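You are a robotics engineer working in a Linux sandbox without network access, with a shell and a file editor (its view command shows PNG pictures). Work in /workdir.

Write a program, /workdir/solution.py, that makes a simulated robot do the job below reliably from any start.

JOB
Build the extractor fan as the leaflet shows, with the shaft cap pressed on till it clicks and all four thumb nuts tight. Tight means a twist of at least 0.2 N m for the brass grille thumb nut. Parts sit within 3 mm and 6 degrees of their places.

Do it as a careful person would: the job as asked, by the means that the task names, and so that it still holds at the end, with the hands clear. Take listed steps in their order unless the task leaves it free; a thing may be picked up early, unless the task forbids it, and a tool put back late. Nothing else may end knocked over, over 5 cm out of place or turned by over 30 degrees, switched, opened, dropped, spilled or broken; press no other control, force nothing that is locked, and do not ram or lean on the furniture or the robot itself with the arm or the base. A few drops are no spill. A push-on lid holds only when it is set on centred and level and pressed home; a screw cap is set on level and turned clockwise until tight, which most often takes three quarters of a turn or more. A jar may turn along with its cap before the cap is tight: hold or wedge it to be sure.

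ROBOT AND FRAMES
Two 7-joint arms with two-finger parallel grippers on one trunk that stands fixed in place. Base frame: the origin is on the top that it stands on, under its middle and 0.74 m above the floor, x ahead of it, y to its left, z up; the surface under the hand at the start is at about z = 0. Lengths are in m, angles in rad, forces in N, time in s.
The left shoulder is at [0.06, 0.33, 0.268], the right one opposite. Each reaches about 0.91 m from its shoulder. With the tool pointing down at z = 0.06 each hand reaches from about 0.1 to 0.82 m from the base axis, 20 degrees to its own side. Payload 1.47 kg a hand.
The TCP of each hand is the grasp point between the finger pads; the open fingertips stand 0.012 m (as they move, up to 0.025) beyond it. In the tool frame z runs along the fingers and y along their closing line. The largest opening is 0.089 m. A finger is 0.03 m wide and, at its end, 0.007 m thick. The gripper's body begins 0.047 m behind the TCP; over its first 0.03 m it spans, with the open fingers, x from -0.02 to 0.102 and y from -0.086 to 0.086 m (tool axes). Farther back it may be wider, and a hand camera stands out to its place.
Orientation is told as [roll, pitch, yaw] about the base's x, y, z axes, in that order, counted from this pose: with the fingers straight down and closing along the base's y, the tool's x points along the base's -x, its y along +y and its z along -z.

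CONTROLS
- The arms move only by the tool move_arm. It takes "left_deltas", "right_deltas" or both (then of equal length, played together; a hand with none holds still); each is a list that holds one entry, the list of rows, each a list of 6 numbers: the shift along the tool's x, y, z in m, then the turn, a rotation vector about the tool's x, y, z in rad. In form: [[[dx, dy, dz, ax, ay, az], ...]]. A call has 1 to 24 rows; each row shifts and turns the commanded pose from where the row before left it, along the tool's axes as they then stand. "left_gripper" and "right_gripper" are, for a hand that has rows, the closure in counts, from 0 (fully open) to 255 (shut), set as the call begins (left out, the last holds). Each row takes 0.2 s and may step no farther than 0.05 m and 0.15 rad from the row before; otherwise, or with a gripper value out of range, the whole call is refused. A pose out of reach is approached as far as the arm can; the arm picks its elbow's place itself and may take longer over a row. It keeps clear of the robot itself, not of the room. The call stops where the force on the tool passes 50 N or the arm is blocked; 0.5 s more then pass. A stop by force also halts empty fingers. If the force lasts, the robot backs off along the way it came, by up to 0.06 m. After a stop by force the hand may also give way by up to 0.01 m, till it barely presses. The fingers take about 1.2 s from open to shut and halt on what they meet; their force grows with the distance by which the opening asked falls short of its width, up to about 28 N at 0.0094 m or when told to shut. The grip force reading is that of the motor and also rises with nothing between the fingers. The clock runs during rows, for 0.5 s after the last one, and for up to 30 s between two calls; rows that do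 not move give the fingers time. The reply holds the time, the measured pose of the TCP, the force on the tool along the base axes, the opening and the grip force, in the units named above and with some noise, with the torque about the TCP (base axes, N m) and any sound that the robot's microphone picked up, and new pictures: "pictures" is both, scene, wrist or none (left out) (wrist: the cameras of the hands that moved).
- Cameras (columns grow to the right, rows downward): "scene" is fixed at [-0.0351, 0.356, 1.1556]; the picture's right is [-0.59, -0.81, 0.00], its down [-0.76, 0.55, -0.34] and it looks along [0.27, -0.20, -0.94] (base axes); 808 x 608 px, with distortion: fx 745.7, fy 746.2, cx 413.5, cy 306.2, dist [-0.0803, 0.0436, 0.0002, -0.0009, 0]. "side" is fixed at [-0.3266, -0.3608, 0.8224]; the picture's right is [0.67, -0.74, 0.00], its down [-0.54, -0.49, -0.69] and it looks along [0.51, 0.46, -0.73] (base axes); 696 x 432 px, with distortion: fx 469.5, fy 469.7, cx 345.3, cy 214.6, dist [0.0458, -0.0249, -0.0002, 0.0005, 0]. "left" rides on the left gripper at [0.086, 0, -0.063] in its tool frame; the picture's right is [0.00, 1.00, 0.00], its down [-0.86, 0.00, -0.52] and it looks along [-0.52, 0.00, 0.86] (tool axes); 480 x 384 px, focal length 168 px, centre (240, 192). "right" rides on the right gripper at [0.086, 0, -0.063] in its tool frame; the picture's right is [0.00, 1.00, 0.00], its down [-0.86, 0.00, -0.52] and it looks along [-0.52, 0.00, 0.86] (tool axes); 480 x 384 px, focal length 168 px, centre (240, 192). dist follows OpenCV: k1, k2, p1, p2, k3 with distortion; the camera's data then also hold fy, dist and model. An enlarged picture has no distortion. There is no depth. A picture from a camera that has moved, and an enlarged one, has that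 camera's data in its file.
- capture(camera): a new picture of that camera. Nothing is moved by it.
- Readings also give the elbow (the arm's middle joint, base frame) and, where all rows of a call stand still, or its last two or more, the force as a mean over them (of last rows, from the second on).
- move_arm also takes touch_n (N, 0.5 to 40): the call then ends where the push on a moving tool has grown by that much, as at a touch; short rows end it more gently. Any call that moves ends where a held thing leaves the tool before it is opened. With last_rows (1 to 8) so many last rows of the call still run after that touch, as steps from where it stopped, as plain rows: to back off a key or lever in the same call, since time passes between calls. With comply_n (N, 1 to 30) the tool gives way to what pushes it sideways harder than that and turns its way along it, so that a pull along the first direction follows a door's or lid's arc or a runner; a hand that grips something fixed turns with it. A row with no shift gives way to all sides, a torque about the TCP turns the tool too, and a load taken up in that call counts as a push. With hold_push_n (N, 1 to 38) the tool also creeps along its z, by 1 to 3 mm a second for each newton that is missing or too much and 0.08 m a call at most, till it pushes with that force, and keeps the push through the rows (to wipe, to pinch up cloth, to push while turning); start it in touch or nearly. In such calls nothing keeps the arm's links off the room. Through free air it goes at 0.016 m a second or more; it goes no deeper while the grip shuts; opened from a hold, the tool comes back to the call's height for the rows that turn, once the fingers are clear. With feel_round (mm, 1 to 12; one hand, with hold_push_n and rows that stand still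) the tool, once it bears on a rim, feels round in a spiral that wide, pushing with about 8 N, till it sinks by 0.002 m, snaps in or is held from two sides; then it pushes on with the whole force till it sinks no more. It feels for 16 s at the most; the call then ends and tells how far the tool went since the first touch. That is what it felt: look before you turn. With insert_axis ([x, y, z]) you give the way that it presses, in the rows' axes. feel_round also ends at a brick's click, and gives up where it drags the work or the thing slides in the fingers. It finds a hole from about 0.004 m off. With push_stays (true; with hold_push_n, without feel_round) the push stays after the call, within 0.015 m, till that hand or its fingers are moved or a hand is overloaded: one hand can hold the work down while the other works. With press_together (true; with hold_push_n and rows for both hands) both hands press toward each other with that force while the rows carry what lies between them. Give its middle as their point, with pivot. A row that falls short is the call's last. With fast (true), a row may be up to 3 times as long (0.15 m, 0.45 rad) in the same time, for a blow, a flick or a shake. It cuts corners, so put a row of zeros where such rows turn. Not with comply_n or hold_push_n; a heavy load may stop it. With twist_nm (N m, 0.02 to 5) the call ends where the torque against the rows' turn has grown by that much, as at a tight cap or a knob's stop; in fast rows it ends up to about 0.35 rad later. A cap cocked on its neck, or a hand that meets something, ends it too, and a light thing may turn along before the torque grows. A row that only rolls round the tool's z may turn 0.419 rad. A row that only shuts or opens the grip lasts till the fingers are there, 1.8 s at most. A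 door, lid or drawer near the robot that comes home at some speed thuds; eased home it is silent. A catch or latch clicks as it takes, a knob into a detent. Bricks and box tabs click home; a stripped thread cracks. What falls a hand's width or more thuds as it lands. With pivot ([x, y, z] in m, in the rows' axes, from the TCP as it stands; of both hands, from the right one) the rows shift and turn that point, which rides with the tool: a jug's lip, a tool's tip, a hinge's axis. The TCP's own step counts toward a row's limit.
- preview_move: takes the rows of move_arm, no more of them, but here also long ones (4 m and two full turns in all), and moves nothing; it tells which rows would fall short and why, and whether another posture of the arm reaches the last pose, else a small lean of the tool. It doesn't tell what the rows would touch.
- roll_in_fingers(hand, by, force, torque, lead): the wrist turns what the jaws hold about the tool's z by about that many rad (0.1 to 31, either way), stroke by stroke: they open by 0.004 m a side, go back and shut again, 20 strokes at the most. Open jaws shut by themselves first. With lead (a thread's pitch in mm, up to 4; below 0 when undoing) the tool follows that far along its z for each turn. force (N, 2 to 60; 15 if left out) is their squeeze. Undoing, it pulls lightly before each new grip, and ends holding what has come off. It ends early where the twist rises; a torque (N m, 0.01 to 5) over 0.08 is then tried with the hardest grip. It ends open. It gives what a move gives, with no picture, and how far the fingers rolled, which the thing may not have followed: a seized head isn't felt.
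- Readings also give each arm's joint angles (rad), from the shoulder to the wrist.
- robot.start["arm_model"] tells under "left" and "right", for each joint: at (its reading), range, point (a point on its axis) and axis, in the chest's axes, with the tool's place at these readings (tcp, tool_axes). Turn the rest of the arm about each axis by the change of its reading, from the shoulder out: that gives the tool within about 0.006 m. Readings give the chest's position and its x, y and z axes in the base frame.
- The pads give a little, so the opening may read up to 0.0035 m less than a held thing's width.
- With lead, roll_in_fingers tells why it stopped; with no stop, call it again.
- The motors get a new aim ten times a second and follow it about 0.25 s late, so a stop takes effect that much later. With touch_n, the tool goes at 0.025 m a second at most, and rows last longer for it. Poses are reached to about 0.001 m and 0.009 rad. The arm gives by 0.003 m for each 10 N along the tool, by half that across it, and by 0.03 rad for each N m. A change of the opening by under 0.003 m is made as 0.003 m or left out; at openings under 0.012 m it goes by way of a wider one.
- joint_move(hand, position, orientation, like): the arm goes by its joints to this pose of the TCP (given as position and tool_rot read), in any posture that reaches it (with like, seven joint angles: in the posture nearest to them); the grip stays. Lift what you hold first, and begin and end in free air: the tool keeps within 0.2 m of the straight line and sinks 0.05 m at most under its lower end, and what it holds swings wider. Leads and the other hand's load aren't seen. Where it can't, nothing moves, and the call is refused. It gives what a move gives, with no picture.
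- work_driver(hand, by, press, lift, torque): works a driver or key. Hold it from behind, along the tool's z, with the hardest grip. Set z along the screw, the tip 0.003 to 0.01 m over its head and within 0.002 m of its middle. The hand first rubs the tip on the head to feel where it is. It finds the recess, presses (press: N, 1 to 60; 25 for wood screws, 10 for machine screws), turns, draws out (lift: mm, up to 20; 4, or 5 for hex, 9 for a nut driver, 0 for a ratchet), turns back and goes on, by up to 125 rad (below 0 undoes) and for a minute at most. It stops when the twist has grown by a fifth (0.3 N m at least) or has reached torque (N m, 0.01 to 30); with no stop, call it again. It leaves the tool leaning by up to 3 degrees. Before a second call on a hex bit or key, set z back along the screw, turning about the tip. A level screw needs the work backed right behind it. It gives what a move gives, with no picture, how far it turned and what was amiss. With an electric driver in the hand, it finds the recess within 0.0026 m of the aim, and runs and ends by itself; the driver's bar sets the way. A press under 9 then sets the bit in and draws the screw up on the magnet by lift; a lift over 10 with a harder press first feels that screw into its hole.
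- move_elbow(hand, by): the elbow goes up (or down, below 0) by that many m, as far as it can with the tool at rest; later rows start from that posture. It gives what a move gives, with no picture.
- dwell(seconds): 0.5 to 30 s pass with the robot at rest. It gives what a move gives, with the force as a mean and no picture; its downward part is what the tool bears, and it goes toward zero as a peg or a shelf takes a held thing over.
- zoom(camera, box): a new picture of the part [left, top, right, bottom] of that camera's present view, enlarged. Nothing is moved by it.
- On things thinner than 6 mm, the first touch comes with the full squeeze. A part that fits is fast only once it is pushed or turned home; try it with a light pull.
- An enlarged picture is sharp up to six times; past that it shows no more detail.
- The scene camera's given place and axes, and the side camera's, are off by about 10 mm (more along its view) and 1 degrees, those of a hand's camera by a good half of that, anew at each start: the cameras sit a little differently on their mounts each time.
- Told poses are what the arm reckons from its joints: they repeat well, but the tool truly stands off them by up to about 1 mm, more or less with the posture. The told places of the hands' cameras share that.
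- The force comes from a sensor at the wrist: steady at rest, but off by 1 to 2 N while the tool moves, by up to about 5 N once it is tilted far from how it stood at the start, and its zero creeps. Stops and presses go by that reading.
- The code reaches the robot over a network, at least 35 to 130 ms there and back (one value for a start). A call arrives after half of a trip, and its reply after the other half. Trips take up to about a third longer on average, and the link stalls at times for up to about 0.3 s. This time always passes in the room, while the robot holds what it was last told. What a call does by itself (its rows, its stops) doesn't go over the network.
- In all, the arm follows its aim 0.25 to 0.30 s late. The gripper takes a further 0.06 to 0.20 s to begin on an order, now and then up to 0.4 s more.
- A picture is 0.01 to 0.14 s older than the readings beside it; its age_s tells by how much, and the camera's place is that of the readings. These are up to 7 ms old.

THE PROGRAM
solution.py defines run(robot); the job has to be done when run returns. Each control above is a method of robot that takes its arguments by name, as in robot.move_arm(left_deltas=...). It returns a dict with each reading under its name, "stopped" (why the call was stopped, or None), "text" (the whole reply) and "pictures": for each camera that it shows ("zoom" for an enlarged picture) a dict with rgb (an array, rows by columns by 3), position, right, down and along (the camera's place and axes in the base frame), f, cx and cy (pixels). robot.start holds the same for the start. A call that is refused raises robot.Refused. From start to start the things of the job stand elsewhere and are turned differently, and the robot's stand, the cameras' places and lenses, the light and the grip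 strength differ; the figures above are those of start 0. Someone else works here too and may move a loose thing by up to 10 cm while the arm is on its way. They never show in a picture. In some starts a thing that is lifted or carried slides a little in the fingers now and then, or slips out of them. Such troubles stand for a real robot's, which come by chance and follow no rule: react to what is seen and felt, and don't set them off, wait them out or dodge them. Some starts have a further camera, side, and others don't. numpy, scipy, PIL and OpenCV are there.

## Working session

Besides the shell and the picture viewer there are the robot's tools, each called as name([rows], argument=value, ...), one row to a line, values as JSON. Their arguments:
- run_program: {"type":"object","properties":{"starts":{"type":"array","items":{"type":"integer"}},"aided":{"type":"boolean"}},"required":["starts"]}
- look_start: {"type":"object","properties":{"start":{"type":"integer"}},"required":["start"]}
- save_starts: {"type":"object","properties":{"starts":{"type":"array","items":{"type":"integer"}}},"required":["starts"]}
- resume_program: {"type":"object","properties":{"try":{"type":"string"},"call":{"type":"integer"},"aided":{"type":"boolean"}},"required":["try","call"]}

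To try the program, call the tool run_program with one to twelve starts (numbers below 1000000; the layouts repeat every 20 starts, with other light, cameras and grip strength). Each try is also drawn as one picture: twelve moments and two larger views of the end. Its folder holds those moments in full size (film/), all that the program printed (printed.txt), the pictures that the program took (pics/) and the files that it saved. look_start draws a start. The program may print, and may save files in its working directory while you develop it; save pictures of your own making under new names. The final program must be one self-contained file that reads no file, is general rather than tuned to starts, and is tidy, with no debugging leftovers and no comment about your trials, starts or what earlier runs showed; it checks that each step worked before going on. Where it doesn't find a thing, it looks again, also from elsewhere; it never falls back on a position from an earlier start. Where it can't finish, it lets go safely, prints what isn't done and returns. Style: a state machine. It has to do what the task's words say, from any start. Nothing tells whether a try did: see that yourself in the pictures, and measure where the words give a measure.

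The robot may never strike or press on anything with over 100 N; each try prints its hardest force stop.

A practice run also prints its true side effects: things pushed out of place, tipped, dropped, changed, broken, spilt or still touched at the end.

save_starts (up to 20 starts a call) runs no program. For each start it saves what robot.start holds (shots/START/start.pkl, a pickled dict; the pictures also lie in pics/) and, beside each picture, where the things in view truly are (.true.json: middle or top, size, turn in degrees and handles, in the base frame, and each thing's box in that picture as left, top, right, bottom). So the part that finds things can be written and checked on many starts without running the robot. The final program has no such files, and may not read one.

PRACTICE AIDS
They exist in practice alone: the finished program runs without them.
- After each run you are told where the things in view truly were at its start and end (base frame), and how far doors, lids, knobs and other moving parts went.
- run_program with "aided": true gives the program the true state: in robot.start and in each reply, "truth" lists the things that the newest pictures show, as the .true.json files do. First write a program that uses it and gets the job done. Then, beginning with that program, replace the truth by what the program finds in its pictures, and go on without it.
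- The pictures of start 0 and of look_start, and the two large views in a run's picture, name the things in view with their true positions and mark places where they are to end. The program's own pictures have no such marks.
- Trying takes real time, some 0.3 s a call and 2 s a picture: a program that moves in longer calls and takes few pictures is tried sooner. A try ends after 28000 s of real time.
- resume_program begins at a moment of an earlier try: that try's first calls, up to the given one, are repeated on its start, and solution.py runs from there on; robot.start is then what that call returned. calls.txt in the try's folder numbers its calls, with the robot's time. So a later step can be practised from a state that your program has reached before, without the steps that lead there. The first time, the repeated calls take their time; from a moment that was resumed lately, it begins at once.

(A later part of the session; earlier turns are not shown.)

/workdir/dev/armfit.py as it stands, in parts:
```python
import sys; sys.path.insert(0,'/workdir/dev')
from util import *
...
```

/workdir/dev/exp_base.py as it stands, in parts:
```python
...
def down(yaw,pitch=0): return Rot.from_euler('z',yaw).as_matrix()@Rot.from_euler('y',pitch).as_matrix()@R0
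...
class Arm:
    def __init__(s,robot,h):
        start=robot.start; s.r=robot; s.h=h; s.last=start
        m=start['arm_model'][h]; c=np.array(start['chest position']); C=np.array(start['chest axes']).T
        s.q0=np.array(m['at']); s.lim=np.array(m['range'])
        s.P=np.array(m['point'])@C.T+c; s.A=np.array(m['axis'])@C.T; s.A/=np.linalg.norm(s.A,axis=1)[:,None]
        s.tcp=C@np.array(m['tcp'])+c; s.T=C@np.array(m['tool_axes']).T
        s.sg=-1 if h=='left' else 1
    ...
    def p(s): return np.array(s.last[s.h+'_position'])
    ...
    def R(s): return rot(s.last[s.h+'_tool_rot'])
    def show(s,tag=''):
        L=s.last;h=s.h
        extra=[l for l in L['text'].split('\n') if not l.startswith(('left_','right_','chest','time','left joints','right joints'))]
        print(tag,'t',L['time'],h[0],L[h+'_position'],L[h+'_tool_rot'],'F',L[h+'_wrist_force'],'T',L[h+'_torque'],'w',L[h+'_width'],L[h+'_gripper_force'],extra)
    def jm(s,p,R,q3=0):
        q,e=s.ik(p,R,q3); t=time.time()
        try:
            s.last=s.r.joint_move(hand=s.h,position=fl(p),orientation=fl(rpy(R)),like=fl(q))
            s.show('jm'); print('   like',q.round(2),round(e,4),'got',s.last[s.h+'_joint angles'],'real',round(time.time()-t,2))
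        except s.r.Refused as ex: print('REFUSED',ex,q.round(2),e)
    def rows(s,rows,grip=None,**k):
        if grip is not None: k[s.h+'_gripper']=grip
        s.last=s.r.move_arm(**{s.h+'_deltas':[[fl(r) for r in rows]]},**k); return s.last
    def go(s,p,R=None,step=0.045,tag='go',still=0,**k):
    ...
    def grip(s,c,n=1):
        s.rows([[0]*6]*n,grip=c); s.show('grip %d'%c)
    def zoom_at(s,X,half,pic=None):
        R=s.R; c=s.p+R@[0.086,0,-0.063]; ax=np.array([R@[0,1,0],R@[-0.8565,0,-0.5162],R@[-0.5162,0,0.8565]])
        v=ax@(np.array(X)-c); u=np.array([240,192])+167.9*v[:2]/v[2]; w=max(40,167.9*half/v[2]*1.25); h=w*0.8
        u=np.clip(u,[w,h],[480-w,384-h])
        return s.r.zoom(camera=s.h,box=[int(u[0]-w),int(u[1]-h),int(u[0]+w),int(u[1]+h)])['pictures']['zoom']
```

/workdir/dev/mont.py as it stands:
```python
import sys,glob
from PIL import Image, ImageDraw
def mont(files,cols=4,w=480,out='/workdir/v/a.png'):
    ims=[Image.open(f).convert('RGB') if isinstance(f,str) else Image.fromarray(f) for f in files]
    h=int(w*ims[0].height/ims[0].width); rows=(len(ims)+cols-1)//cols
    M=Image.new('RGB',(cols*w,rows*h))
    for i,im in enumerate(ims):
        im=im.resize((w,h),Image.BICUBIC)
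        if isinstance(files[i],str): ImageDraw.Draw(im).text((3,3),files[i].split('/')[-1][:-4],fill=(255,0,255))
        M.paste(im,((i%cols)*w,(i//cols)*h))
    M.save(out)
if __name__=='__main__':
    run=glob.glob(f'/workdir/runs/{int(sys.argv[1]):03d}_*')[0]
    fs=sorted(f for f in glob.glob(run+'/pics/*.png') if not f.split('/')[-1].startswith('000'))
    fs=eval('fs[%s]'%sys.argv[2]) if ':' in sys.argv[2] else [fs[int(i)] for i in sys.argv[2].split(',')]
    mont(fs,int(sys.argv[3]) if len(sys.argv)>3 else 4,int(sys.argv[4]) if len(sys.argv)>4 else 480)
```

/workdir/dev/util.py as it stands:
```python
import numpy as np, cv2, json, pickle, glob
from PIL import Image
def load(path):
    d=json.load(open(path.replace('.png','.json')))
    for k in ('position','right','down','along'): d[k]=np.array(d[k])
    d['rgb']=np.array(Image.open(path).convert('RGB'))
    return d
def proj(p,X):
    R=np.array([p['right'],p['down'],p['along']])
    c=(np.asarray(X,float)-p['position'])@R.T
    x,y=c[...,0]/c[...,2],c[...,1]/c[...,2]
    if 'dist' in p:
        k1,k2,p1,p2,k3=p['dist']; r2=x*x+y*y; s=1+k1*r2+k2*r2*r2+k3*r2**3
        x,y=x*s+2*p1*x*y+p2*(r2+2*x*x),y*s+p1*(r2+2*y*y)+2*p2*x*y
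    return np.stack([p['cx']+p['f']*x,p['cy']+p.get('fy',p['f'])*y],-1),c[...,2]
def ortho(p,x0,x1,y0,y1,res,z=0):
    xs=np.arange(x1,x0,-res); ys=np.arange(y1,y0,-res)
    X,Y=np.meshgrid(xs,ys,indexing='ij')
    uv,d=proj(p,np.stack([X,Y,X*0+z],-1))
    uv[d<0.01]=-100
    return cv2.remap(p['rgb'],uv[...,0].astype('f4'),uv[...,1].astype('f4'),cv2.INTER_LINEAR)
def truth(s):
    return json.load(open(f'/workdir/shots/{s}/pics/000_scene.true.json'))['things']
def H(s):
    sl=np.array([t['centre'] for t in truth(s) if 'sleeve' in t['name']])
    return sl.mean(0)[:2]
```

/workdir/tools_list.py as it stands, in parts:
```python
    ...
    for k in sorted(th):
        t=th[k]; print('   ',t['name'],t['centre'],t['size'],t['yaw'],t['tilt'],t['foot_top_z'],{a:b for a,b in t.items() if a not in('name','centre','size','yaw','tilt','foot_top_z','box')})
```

View /workdir/v/a.png

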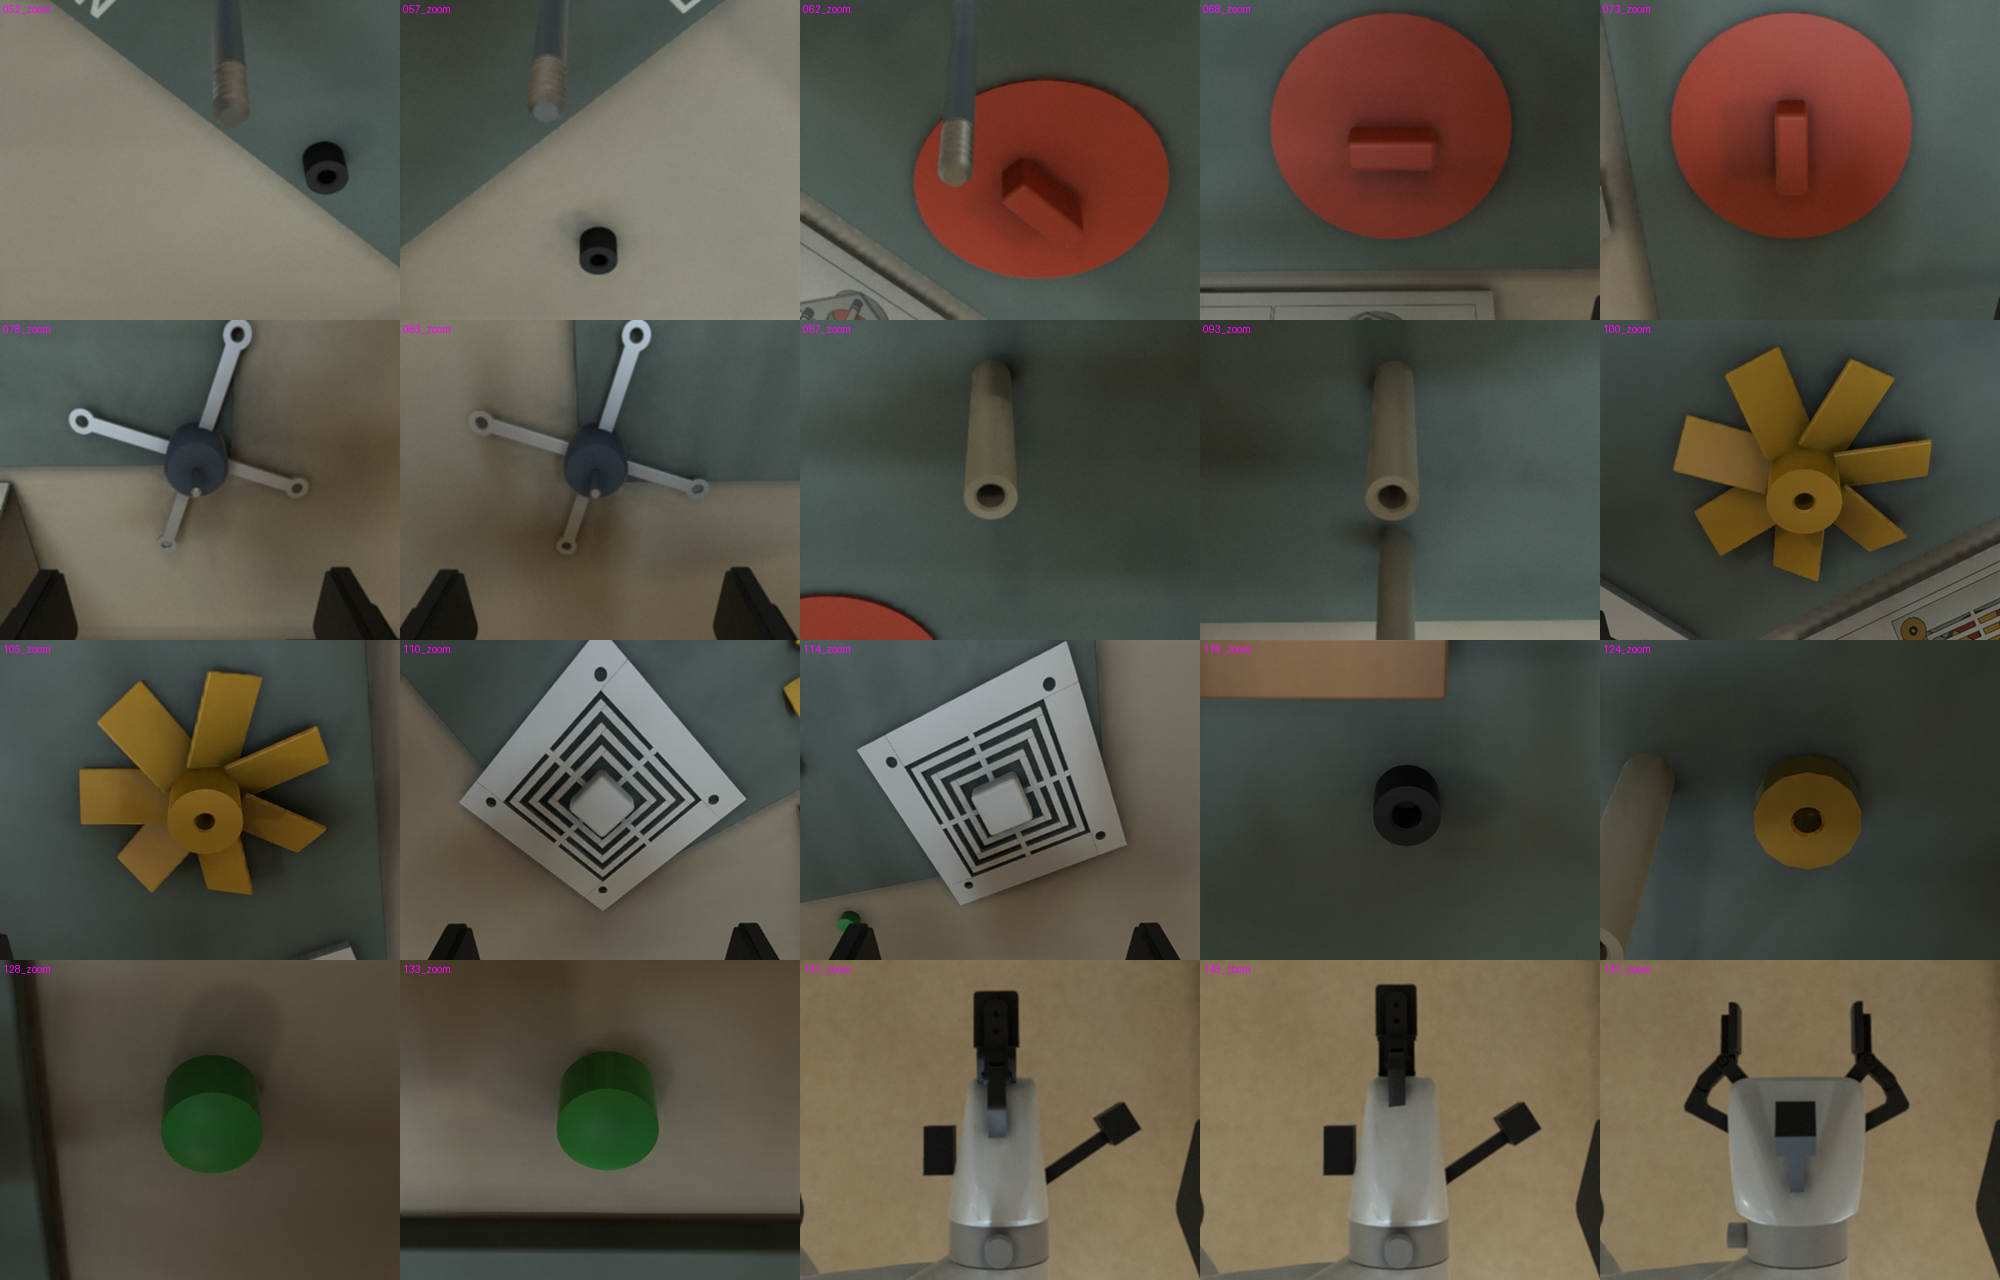

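```bash
cd /workdir
mkdir -p src && cat > src/10_geometry.py <<'E'
# ---------------------------------------------------------------- geometry

X, Y, Z = np.eye(3)
TOOL_DOWN = np.diag([-1.0, 1.0, -1.0])


def vec(*v):
    return np.array(v, float)


def unit(v):
    return v / max(np.linalg.norm(v), 1e-12)


def turn(v):
    """The rotation matrix of a rotation vector."""
    return cv2.Rodrigues(np.asarray(v, float))[0]


def turn_of(R):
    """The rotation vector of a rotation matrix."""
    return Rotation.from_matrix(R).as_rotvec()


def turn_onto(a, b):
    """The shortest rotation that takes direction a to direction b."""
    axis = np.cross(a, b)
    if np.linalg.norm(axis) < 1e-9:
        axis = np.cross(a, X if abs(a[0]) < 0.9 else Y)
    return turn(unit(axis) * angle(a, b))


def angle(a, b):
    return float(np.arccos(np.clip(unit(a) @ unit(b), -1, 1)))


def wrap(a, period=2 * np.pi):
    return (a + period / 2) % period - period / 2


def heading(a):
    return vec(np.cos(a), np.sin(a), 0)


class Pose:
    """A place p and axes R (columns)."""

    def __init__(self, p=(0, 0, 0), R=np.eye(3)):
        self.p, self.R = np.array(p, float), np.array(R, float)

    def __matmul__(self, other):
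        return Pose(self.out(other.p), self.R @ other.R)

    def inv(self):
        return Pose(-self.p @ self.R, self.R.T)

    def out(self, points):
        return np.asarray(points, float) @ self.R.T + self.p

    def into(self, points):
        return (np.asarray(points, float) - self.p) @ self.R

    def shifted(self, d):
        return Pose(self.p + d, self.R)

    def turned(self, v, about=None):
        about = self.p if about is None else about
        return Pose(about + turn(v) @ (self.p - about), turn(v) @ self.R)

    @property
    def axis(self):
        return self.R[:, 2]

    @property
    def yaw(self):
        return float(np.arctan2(self.R[1, 0], self.R[0, 0]))

    @property
    def tilt(self):
        return angle(self.axis, Z)


def upright(p, yaw=0.0):
    return Pose(p, turn(Z * yaw))


def pointing_down(yaw, pitch=0.0):
    """Tool axes with the fingers down; a positive pitch lifts the camera's side."""
    return turn(Z * yaw) @ turn(Y * pitch) @ TOOL_DOWN


class Cylinder:
    """An upright solid cylinder in a part's frame."""

    def __init__(self, diameter, z0, z1, at=(0, 0), rims=(True, True), sides=True):
        self.r, self.z0, self.z1 = diameter / 2, z0, z1
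        self.c, self.rims, self.sides = vec(at[0], at[1], 0), rims, sides

    def edges(self, eye, step):
        found = [ring(self.c + Z * z, self.r, step)
                 for z, shown in zip((self.z0, self.z1), self.rims) if shown]
        d = (eye - self.c)[:2]
        if self.sides and np.hypot(*d) > 1.05 * self.r:
            for sign in (-1, 1):
                a = np.arctan2(d[1], d[0]) + sign * np.arccos(self.r / np.hypot(*d))
                foot = self.c + self.r * heading(a)
                found.append(line(foot + Z * self.z0, foot + Z * self.z1, step))
        return found

    def hides(self, eye, points, grow):
        o, d = eye - self.c, points - eye
        a = (d[:, :2] ** 2).sum(1) + 1e-15
        b = d[:, :2] @ o[:2] / a
        root = b * b - (o[:2] @ o[:2] - (self.r + grow) ** 2) / a
        half = np.sqrt(np.maximum(root, 0))
        t = (vec(self.z0 - grow, self.z1 + grow)[:, None] - o[2]) / (d[:, 2] + 1e-15)
        return (np.maximum(np.maximum(-b - half, t.min(0)), 0)
                < np.minimum(np.minimum(half - b, t.max(0)), 1))


class Box:
    """A solid box in a part's frame, turned by yaw about the part's axis."""

    def __init__(self, low, high, yaw=0.0, drawn=True):
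        self.ends, self.R, self.drawn = np.sort([low, high], axis=0), turn(Z * yaw), drawn

    def edges(self, eye, step):
        found = []
        for corner in itertools.product((0, 1), repeat=3) if self.drawn else ():
            for k in np.flatnonzero(np.array(corner) == 0):
                a = self.ends[corner, (0, 1, 2)]
                b = np.where(np.arange(3) == k, self.ends[1], a)
                found.append(line(self.R @ a, self.R @ b, step))
        return found

    def hides(self, eye, points, grow):
        o, d = eye @ self.R, (points - eye) @ self.R + 1e-15
        t = (self.ends + [[-grow], [grow]] - o)[:, None] / d
        return np.maximum(t.min(0).max(1), 0) < np.minimum(t.max(0).min(1), 1)


class Ring:
    """The mouth of a hole: an edge that hides nothing."""

    def __init__(self, diameter, z, at=(0, 0)):
        self.c, self.r = vec(at[0], at[1], z), diameter / 2

    def edges(self, eye, step):
        return [ring(self.c, self.r, step)]

    def hides(self, eye, points, grow):
        return np.zeros(len(points), bool)


def ring(centre, r, step):
    a = np.linspace(0, 2 * np.pi, int(np.clip(2 * np.pi * r / step, 12, 160)), endpoint=False)
    c, s = np.cos(a)[:, None], np.sin(a)[:, None]
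    return np.hstack([centre + r * (c * X + s * Y), c * Y - s * X])


def line(a, b, step):
    n = int(min(np.linalg.norm(b - a) / step, 60))
    t = ((np.arange(n) + 0.5) / max(n, 1))[:, None]
    return np.hstack([a + t * (b - a), np.tile(unit(b - a), (n, 1))])


def hidden(solids, eye, points, grow):
    mask = np.zeros(len(points), bool)
    for solid in solids:
        mask |= solid.hides(eye, points, grow)
    return mask
E
cat > src/00_head.py <<'E'
"""Builds the extractor fan that the leaflet shows."""

import itertools

import cv2
import numpy as np
from scipy.spatial.transform import Rotation

E
cat > src/30_vision.py <<'E'
# ---------------------------------------------------------------- pictures

class View:
    """A picture, the camera's pose, and what may stand in front of the things in it."""

    def __init__(self, picture, mount=Pose(), covers=()):
        self.rgb = np.ascontiguousarray(picture["rgb"], np.uint8)
        axes = np.array([picture[k] for k in ("right", "down", "along")], float).T
        self.told = Pose(picture["position"], axes)
        self.camera = self.told @ mount
        self.f = vec(picture["f"], picture.get("fy", picture["f"]))
        self.centre = vec(picture["cx"], picture["cy"]) - 0.5
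        self.dist = picture.get("dist")
        self.size = vec(self.rgb.shape[1], self.rgb.shape[0])
        self.covers = list(covers)
        self.tone = cv2.GaussianBlur(np.log(self.rgb.astype(np.float32) + 25), (0, 0), 0.8)

    def project(self, points):
        c = self.camera.into(points)
        xy = c[..., :2] / np.maximum(c[..., 2:], 1e-4)
        if self.dist is not None:
            r2 = np.minimum((xy ** 2).sum(-1, keepdims=True), 2.5)
            xy = xy * (1 + self.dist[0] * r2 + self.dist[1] * r2 ** 2)
        return xy * self.f + self.centre

    def pixel(self, point):
        """The size of a pixel at that point, in m."""
        return max(self.camera.into(point)[2], 0.02) / self.f[0]

    def on_plane(self, uv, z):
        """Where the ray through a pixel meets the level z."""
        xy = start = (np.asarray(uv, float) - self.centre) / self.f
        for _ in range(8 if self.dist is not None else 0):
            r2 = xy @ xy
            xy = start / (1 + self.dist[0] * r2 + self.dist[1] * r2 ** 2)
        ray = self.camera.R @ vec(*xy, 1)
        return self.camera.p + ray * (z - self.camera.p[2]) / min(ray[2], -1e-3)

    def shows(self, points, margin=3):
        uv = self.project(points)
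        seen = ((uv > margin) & (uv < self.size - 1 - margin)).all(-1)
        for pose, solids in self.covers:
            seen &= ~hidden(solids, pose.into(self.camera.p), pose.into(points), 0.0)
        return seen

    def outline(self, shape, pose, spacing=5):
        """The visible edge points of a shape, each with its tangent, in the shape's frame."""
        eye = pose.into(self.camera.p)
        step = spacing * self.pixel(pose.p)
        found = np.vstack([e for solid in shape for e in solid.edges(eye, step)])
        towards = unit_rows(eye - found[:, :3])
        keep = ~hidden(shape, eye, found[:, :3] + 0.0006 * towards, -0.0001)
        keep &= np.abs((towards * found[:, 3:]).sum(1)) < 0.97
        return found[keep & self.shows(pose.out(found[:, :3]))]

    def normals(self, edges, pose):
        uv = self.project(pose.out(edges[:, :3]))
        along = unit_rows(self.project(pose.out(edges[:, :3] + 1e-4 * edges[:, 3:])) - uv)
        return uv, along[:, ::-1] * (1, -1)

    def slopes(self, uv, normals, offsets):
        """How steeply the colour changes across each edge point, at these offsets."""
        at = uv[:, None] + normals[:, None] * offsets[:, None]
        side = 1.5 * normals[:, None, ::-1] * (1, -1)
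        tone = sum(sample(self.tone, at + k * side) for k in (-1, 0, 1)) / 3
        return np.linalg.norm(np.gradient(tone, offsets, axis=1), axis=2) / np.sqrt(3)

    def find_edges(self, uv, normals, reach):
        """The offset of the likeliest edge within reach of each point, and a weight for it."""
        step = max(0.5, reach / 12)
        offsets = np.arange(-reach - 2 * step, reach + 2.5 * step, step)
        slope = self.slopes(uv, normals, offsets)
        a, b, c = slope[:, :-2], slope[:, 1:-1], slope[:, 2:]
        worth = np.where((b >= a) & (b > c), strength(b), 0) * np.exp(-(offsets[1:-1] / reach) ** 2)
        i, k = np.arange(len(uv)), worth.argmax(1)
        fine = 0.5 * (a - c)[i, k] / np.minimum((a - 2 * b + c)[i, k], -1e-9)
        return offsets[k + 1] + step * np.clip(fine, -1, 1), strength(b[i, k]) * (worth[i, k] > 0)


def unit_rows(v):
    return v / np.maximum(np.linalg.norm(v, axis=-1, keepdims=True), 1e-12)


def sample(image, uv):
    uv = np.clip(uv, -10, 4000).astype(np.float32)
    return cv2.remap(image, uv[..., 0], uv[..., 1], cv2.INTER_LINEAR, borderMode=cv2.BORDER_REPLICATE)


def strength(slope):
    """From 0 for grain to 1 for a clear edge."""
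    return slope ** 2 / (slope ** 2 + 0.03 ** 2)
E
cat > dev/lib.py <<'E'
import glob,sys,os,pickle,json
_src=''.join(open(f).read()+'\n\n' for f in sorted(glob.glob('/workdir/src/*.py')))
open('/tmp/_all.py','w').write(_src)
exec(compile(_src,'/tmp/_all.py','exec'))
from PIL import Image
sys.path.insert(0,'/workdir/dev')
from mont import mont
np.set_printoptions(precision=4,suppress=True,linewidth=200)
def draw(v,items,scale=2):
    im=cv2.resize(v.rgb,None,fx=scale,fy=scale,interpolation=cv2.INTER_CUBIC)
    im=np.clip(255*(im/255.)**0.7,0,255).astype('u1')
    for shape,pose in items:
        e=v.outline(shape,pose)
        for u in v.project(pose.out(e[:,:3])):
            cv2.circle(im,tuple(np.round(((u+0.5)*scale-0.5)*8).astype(int).tolist()),9,(255,0,255),-1,cv2.LINE_AA,3)
    return im
def dimfit(make,x0,views,steps,reaches=(12,8,6,4,3,2,2,1.5,1.5),free=None,verbose=True):
    """make(x)-> list of (view,shape,pose) (may change view.camera). Generic numeric fit using nearest model points."""
    x=np.array(x0,float); free=list(range(len(x))) if free is None else free
    for reach in reaches:
        obs=[]
        for v,shape,pose in make(x):
            eye=pose.into(v.camera.p); step=5*v.pixel(pose.p)
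            e=v.outline(shape,pose)
            if not len(e): obs.append(None); continue
            uv,n=v.normals(e,pose); off,w=v.find_edges(uv,n,reach)
            obs.append((uv,n,off,w,e))
        def res(x):
            out=[]
            for (v,shape,pose),o in zip(make(x),obs):
                if o is None: continue
                eye=pose.into(v.camera.p); step=1.0*v.pixel(pose.p)
                al=np.vstack([e for s in shape for e in s.edges(eye,step)])
                from scipy.spatial import cKDTree
                _,i=cKDTree(np.hstack([al[:,:3],al[:,3:]*0.02])).query(np.hstack([o[4][:,:3],o[4][:,3:]*0.02]))
                a=al[i]; P=a[:,:3]+a[:,3:]*((o[4][:,:3]-a[:,:3])*a[:,3:]).sum(1,keepdims=True)
                out.append(((v.project(pose.out(P))-o[0])*o[1]).sum(1))
            return np.concatenate(out)
        r0=res(x); J=np.stack([(res(x+np.eye(len(x))[k]*steps[k])-res(x-np.eye(len(x))[k]*steps[k]))/(2*steps[k]) for k in free],1)
        off=np.concatenate([o[2] for o in obs if o]); w=np.concatenate([o[3] for o in obs if o]); d=np.zeros(len(free))
        for it in range(6):
            r=off-J@d; W=w/(1+(r/(reach/3))**2)**(1 if it else 0.3)
            A=J.T@(J*W[:,None])+np.diag(1/(np.array(steps)[free]*50)**2); d=np.linalg.solve(A,J.T@(W*off))
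        x[free]+=d
    if verbose: print('rms',np.sqrt((W*r*r).sum()/W.sum()),'inl',(w*(abs(r)<1)).mean(),len(r))
    return x,np.sqrt(np.diag(np.linalg.inv(A)))*0.4
E
cat > dev/f1.py <<'E'
exec(open('/workdir/dev/lib.py').read())
log=pickle.load(open('/workdir/runs/004_start3/log.pkl','rb'))[:7]
log+=[(p,R,pic) for n,h,p,R,pic in pickle.load(open('/workdir/runs/005_start3/log.pkl','rb')) if n=='stud']
V=[View(p) for _,_,p in log]
def shape(x):
    half,s,ztop,zst,bore,led,zl,sd=x
    return [Box((-half,-half,-0.001),(half,half,0)),Ring(bore,0)]+[Cylinder(sd,0,zst,(a*s,b*s),rims=(True,False)) for a in(-1,1) for b in (-1,1)]+[Ring(0.0036,zst+0.0012,(a*s,b*s)) for a in(-1,1) for b in (-1,1)]+[Ring(led,zl)]
def make(x):
    for v in V:
        v.camera=v.told@Pose(x[:3],turn(x[3:6]))
        yield v,shape(x[9:]),upright((x[6],x[7],x[11]),x[8])
x=np.array([0,0,0,0,0,0,0.32,-0.04,0,0.075,0.058,0.04,0.105,0.102,0.086,-0.022,0.006])
st=[2e-4]*3+[1e-3]*3+[2e-4,2e-4,1e-3]+[2e-4]*8
V0=V; V=V0[:7]
x,s=dimfit(make,x,V,st,reaches=(20,16,12,12,8,6),free=[0,1,2,3,4,5,6,7,8,11]); print(x)
x,s=dimfit(make,x,V,st); print(x,s)
V=V0
x,s=dimfit(make,x,V,st,reaches=(8,6,4,3,2,2)); print(x,s)
mont([draw(v,[(sh,p)]) for v,sh,p in make(x)][2:],4,500)
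E
python3 dev/f1.py
```

```text
rms 0.6258517793210977 inl 0.7975969173615264 3415
[ 0.0018  0.0068 -0.013  -0.0039  0.0073  0.0078  0.3301 -0.0403 -0.001   0.075   0.058   0.045   0.105   0.102   0.086  -0.022   0.006 ]
rms 0.3035061262708717 inl 0.815128014310489 3427
[ 0.0019  0.005  -0.0121 -0.0029  0.0071  0.0075  0.3304 -0.0403 -0.0007  0.0761  0.0589  0.0395  0.1067  0.1033  0.086  -0.022   0.0056] [0.     0.0001 0.0001 0.0002 0.0002 0.0001 0.     0.     0.0001 0.0001 0.0001 0.0004 0.0001 0.0001 0.004  0.004  0.    ]
rms 0.3581344357621909 inl 0.7859050317602991 3620
[ 0.0015  0.0056 -0.0124 -0.003   0.0086  0.0079  0.3303 -0.0403 -0.0004  0.0758  0.0586  0.0412  0.1062  0.1029  0.086  -0.022   0.0056] [0.     0.0001 0.0001 0.0002 0.0001 0.0001 0.     0.     0.0001 0.     0.     0.0003 0.0001 0.0001 0.004  0.004  0.    ]
```

View /workdir/v/a.png

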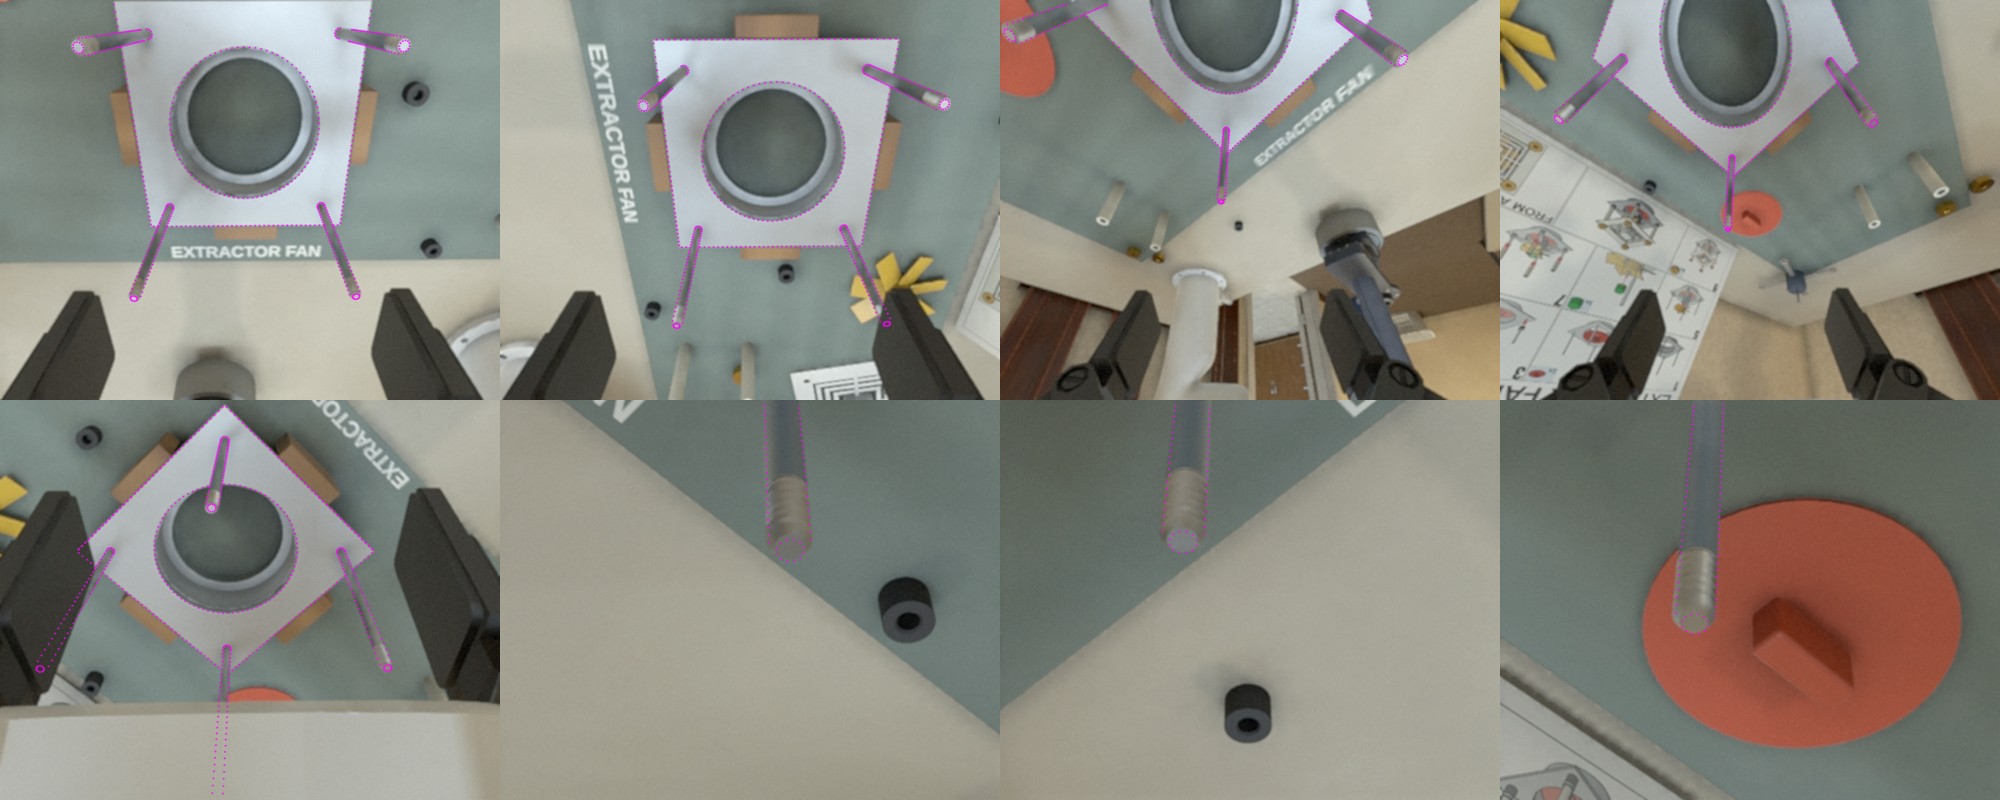

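```bash
cd /workdir && python3 - <<'E'
s=open('src/30_vision.py').read()
s=s.replace("self.tone = cv2.GaussianBlur(np.log(self.rgb.astype(np.float32) + 25), (0, 0), 0.8)","self.tone = cv2.GaussianBlur(self.rgb.astype(np.float32), (0, 0), 0.8)")
s=s.replace("        return np.linalg.norm(np.gradient(tone, offsets, axis=1), axis=2) / np.sqrt(3)","""        level = tone.mean((1, 2))[:, None] + 25
        return np.linalg.norm(np.gradient(tone, offsets, axis=1), axis=2) / np.sqrt(3) / level""")
open('src/30_vision.py','w').write(s)
E
cat > dev/f2.py <<'E'
exec(open('/workdir/dev/lib.py').read())
log=pickle.load(open('/workdir/runs/004_start3/log.pkl','rb'))[:7]
L5=pickle.load(open('/workdir/runs/005_start3/log.pkl','rb'))
log+=[(p,R,pic) for n,h,p,R,pic in L5 if n=='stud']
V=[View(p) for _,_,p in log]
def shape(x):
    half,s,ztop,zst,bore,led,zl,sd=x
    return [Box((-half,-half,-0.001),(half,half,0)),Ring(bore,0)]+[Cylinder(sd,0,zst,(a*s,b*s),rims=(True,False)) for a in(-1,1) for b in (-1,1)]+[Ring(0.0036,zst+0.0012,(a*s,b*s)) for a in(-1,1) for b in (-1,1)]
def make(x):
    for v in V:
        v.camera=v.told@Pose(x[:3],turn(x[3:6]))
        yield v,shape(x[9:]),upright((x[6],x[7],x[11]),x[8])
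x=np.array([0.0015,0.0056,-0.0124,-0.003,0.0086,0.0079,0.33,-0.04,0,0.075,0.058,0.043,0.105,0.102,0.086,-0.022,0.006])
st=[2e-4]*3+[1e-3]*3+[2e-4,2e-4,1e-3]+[2e-4]*8
x,s=dimfit(make,x,V,st,reaches=(6,4,3,2,2)); print(x)
x[10]=0.058
x,s=dimfit(make,x,V,st,reaches=(6,4,3,2,2),free=[i for i in range(17) if i!=10]); print(x)
mL=Pose(x[:3],turn(x[3:6]))
G={}
for n,h,p,R,pic in L5: G.setdefault(n,[]).append(View(pic,mL if h=='left' else Pose()))
ims=[]
def part(name,shape,d0,p,yaw,fix=(),each=False,reaches=(20,14,10,8,6,4,3,2,2)):
    Vs=G[name]; nd=len(d0); n=len(Vs)
    def make(x):
        for i,v in enumerate(Vs):
            o=nd+4*(i if each else 0)
            yield v,shape(*x[:nd]),upright(x[o:o+3],x[o+3])
    x=np.array(list(d0)+(list(p)+[np.radians(yaw)])*(n if each else 1)); st=[2e-4]*nd+[4e-4,4e-4,4e-4,4e-3]*(n if each else 1)
    x,s=dimfit(make,x,Vs,st,reaches=reaches[:4],free=list(range(nd,len(x))),verbose=False)
    x,s=dimfit(make,x,Vs,st,reaches=reaches[2:],free=[i for i in range(len(x)) if i not in fix])
    print(name,x*1000)
    ims.extend(draw(v,[(sh,p)]) for v,sh,p in make(x))
part('flap',lambda D,t,a,b,h:[Cylinder(D,0,t),Box((-a/2,-b/2,t),(a/2,b/2,h))],(0.098,0.003,0.036,0.013,0.021),(0.455,0.12,0.009),-90,fix=(1,))
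c=[(a,b) for a in(-1,1) for b in(-1,1)]
part('motor',lambda D,h,sd,sh,z0,z1,w,s,eD,hD,e0,e1:[Cylinder(D,0,h),Cylinder(sd,h,sh)]+[Box((0.01,-w/2,z0),(s*1.414-eD/2+0.001,w/2,z1),np.pi/4+k*np.pi/2) for k in range(4)]+[Cylinder(eD,e0,e1,(a*s,b*s)) for a,b in c]+[Ring(hD,e1,(a*s,b*s)) for a,b in c],(0.038,0.045,0.006,0.075,0.010,0.014,0.009,0.058,0.017,0.008,0.010,0.014),(0.512,0.323,0.009),27,fix=(3,))
part('sleeve',lambda D,h,d:[Cylinder(D,0,h),Ring(d,h)],(0.013,0.072,0.007),(0.31,0.19,0.009),0,fix=(1,))
mR=Pose()
print([ (n,v.project(np.array(p))) for n,p in (('imp',(0.46,-0.19,0.035)),('grommet',(0.348,-0.165,0.021)),('nut',(0.305,-0.309,0.023)),('cap',(0.278,-0.462,0.015)),('grille',(0.449,-0.372,0.029))) for v in G[n]])
obs=[('imp',0,(0.46,-0.19,0.035),(1804,501)),('imp',1,(0.46,-0.19,0.035),(205,821)),('grille',0,(0.449,-0.372,0.029),(602,806)),('grille',1,(0.449,-0.372,0.029),(1002,807)),('grommet',0,(0.348,-0.165,0.021),(1407,815)),('nut',0,(0.305,-0.309,0.023),(1807,821)),('cap',0,(0.278,-0.462,0.012),(212,1132)),('cap',1,(0.278,-0.462,0.012),(608,1129))]
from scipy.optimize import least_squares
def r(x):
    o=[]
    for n,i,P,u in obs:
        v=G[n][i]; v.camera=v.told@Pose(x[:3],turn(x[3:])); o+=list((v.project(np.array(P))-np.array([u[0]%400,u[1]%320])*1.2)*v.pixel(P)/0.0005)
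    return np.r_[o,x[:3]/0.006,x[3:]/0.01]
o=least_squares(r,np.zeros(6)); print(o.x,o.fun)
part('imp',lambda D,h,d:[Cylinder(D,h-0.008,h,rims=(0,1)),Ring(d,h)],(0.026,0.026,0.007),(0.46,-0.19,0.009),0,fix=(1,))
part('grille',lambda A,t,s,d,b,h:[Box((-A,-A,0),(A,A,t)),Box((-b,-b,t),(b,b,h))]+[Ring(d,t,(a*s,b_*s)) for a,b_ in c],(0.075,0.004,0.058,0.0075,0.016,0.02),(0.449,-0.372,0.009),12,fix=(0,1),each=True)
part('grommet',lambda D,h,d:[Cylinder(D,0,h),Ring(d,h)],(0.016,0.012,0.007),(0.348,-0.165,0.009),0,fix=(0,))
part('nut',lambda D,h,d:[Cylinder(D,0,h),Ring(d,h)],(0.026,0.014,0.007),(0.305,-0.309,0.009),0,fix=(0,))
part('cap',lambda D,h:[Cylinder(D,0,h)],(0.018,0.012),(0.278,-0.462,0.0),0,fix=(0,),each=True)
mont([ims[i] for i in (0,1,2,3,6,8,10,11)],4,500)
E
python3 dev/f2.py
```

```text
rms 0.3246061674365924 inl 0.7984608375278255 3613
[ 0.0016  0.0056 -0.0124 -0.003   0.0081  0.0078  0.3303 -0.0403 -0.0005  0.0756  0.0586  0.0412  0.1062  0.1031  0.086  -0.022   0.0058]
rms 0.33805222425451276 inl 0.7996778665220307 3615
[ 0.0017  0.0069 -0.013  -0.0037  0.0076  0.0078  0.3301 -0.0403 -0.0007  0.0749  0.058   0.0451  0.1051  0.1021  0.086  -0.022   0.0058]
rms 0.3986932455233004 inl 0.7173196603211883 602
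flap [   97.7733     3.        32.7143    11.5465    20.2376   455.4212   119.6763    10.2479 -1557.9673]
rms 0.2674168637003927 inl 0.7689951934383643 1080
motor [ 43.7764  37.7224   5.5323  75.      16.7566  16.7661  10.0601  58.1172  17.2997   8.1813  17.5356  17.2704 512.4068 322.9987   7.3114 463.6277]
rms 0.35469498058443366 inl 0.6928309928693123 316
sleeve [ 13.0625  72.       6.8022 310.4669 189.8004   9.5237   0.0752]
[('imp', array([241.3534, 214.42  ])), ('imp', array([240.4851, 214.5937])), ('grommet', array([241.8909, 202.6921])), ('nut', array([240.7754, 210.3202])), ('cap', array([239.0615, 226.0617])), ('cap', array([243.9058, 226.231 ])), ('grille', array([240.9665, 198.0879])), ('grille', array([240.7516, 198.0723]))]
[-0.0019 -0.0003 -0.0074  0.0004  0.0031  0.0029] [ 0.6605 -1.     -0.3668 -0.8053  0.358   1.5744  0.165   0.1795 -0.1378 -1.1988 -0.4525 -0.9506 -1.5474  0.6258  1.2959  1.571  -0.3098 -0.0417 -1.2259  0.0432  0.3138  0.2932]
rms 0.37629423470375645 inl 0.8070148282681422 144
imp [  25.4838   26.        6.3881  460.064  -190.4637   10.0859   -0.3799]
rms 0.2369141557215488 inl 0.9078152328456679 665
grille [  75.        4.       58.0369    7.4563   16.7057   17.465   450.5362 -373.545     7.4627  204.0902  448.5439 -374.2481    7.588   204.1918]
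rms 0.2572994772810842 inl 0.8801087086829013 115
grommet [  16.       11.7354    6.7908  347.9974 -167.1784    7.0075    0.0853]
rms 0.42865602565078964 inl 0.7754827565604354 152
nut [  26.       10.1431    6.4698  300.4523 -309.4264    5.7226    0.332 ]
rms 0.247671533230682 inl 0.8837127894477751 274
cap [  18.       12.0397  276.271  -462.7767   -2.2539    0.1099  278.7213 -460.6606   -2.6674    0.0131]
```

View /workdir/v/a.png

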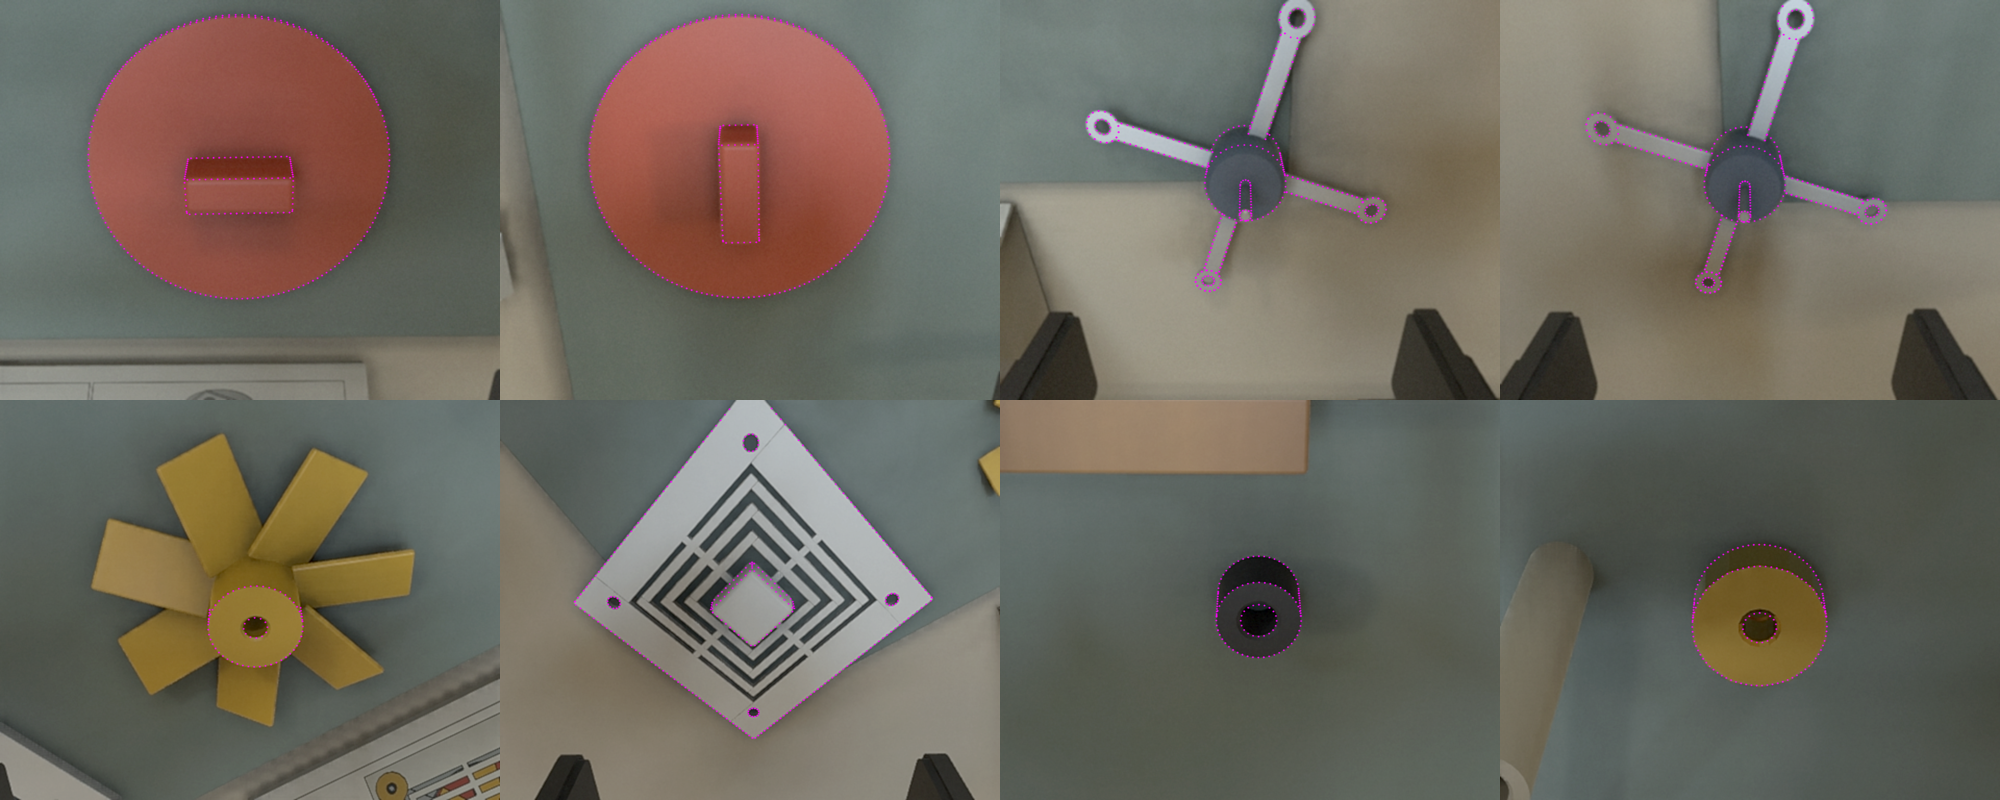

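```bash
cd /workdir
cat > dev/e3.py <<'E'
def cnt(w): return int(round(255*(1-w/0.0888)))
def run(robot):
    L=Arm(robot,'left'); Rr=Arm(robot,'right')
    H=np.array([0.33,-0.04,0.0]); log=[]
    def tr(name=''):
        T=robot.capture(camera='scene')['truth']
        if name: print('   TRUTH',[(t['centre'],t['yaw'],t['tilt'],t['foot_top_z']) for t in T if name in t['name']])
        return T
    def snap(A,tag,half=0.02,dz=0.02):
        log.append((tag,A.h,A.p,A.R,A.last[A.h+'_width'],A.zoom_at(A.p+A.R[:,2]*dz,half)))
    def pick(A,xy,z,yaw,w,tag,half=0.02):
        p=np.array([xy[0],xy[1],z])
        A.jm([p[0],p[1],0.22],down(yaw)); A.rows([[0]*6],grip=cnt(w+0.016))
        A.go(p+[0,0,0.03],down(yaw),tag=None); A.go(p,down(yaw),touch_n=5,tag='down'); A.grip(255)
        snap(A,tag+' gripped',half)
        A.go([p[0],p[1],0.24],tag='lift'); snap(A,tag+' lifted',half)
    def put(A,xy,z0,z1,yaw,w,tag,half=0.02,touch=6,release=True):
        p=np.array([xy[0],xy[1],z0])
        A.jm([p[0],p[1],0.24],down(yaw)); A.go(p+[0,0,0.012],down(yaw),tag='above'); snap(A,tag+' above',half)
        A.rows([[0,0,(A.p[2]-z1)/4,0,0,0]]*4,touch_n=touch); A.show('PUT '+tag); snap(A,tag+' in',half)
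        if release:
            A.grip(cnt(w+0.012)); A.go([p[0],p[1],0.24],tag='up')
    S=[H+[a*0.058,b*0.058,0] for a,b in((-1,1),(1,1),(1,-1),(-1,-1))]
    # fingertip height on the plate and the mat
    L.jm([0.33,0.1,0.2],down(1.57)); L.grip(200); L.go([0.33,0.1,0.045],down(1.57)); L.go([0.33,0.1,0.02],touch_n=3,step=0.002,tag='mat'); L.go([0.33,0.1,0.2])
    L.jm([0.33,0.022,0.2],down(0)); L.grip(255); L.go([0.33,0.022,0.08],down(0)); L.go([0.33,0.022,0.055],touch_n=3,step=0.002,tag='plate'); L.go([0.33,0.022,0.22])
    pick(L,[0.455,0.12],0.009+0.006+0.025,1.57,0.012,'flap',0.06)
    put(L,H,0.085,0.03,1.57,0.012,'flap',0.06); tr('flap')
    for xy,z,yaw,s in(([0.515,-0.021],0.009,0,1),([0.137,0.129],0,3.6,0)):
        pick(L,xy,z+0.027,yaw,0.016,'grommet'); put(L,S[s],0.15+0.027,0.10,1.57,0.016,'grommet'); tr('grommet')
    L.jm([0.35,0.3,0.25],down(2.5))
    for xy,z,yaw,s in(([0.348,-0.165],0.009,-1.57,2),([0.213,-0.211],0.009,-2.4,3)):
        pick(Rr,xy,z+0.027,yaw,0.016,'grommet'); put(Rr,S[s],0.15+0.027,0.108,-1.57,0.016,'grommet'); tr('grommet')
    Rr.jm([0.35,-0.33,0.25],down(-2.5))
    pick(L,[0.512,0.323],0.009+0.019+0.0235,np.radians(27+90),0.044,'motor',0.1)
    put(L,H,0.15+0.0235+0.008,0.07,1.57,0.044,'motor',0.1); tr('motor')
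    L.jm([0.35,0.3,0.25],down(2.5))
    pickle.dump(log,open('log.pkl','wb'))
E
cat dev/exp_base.py dev/e3.py > solution.py
```

```text
(no output)
```

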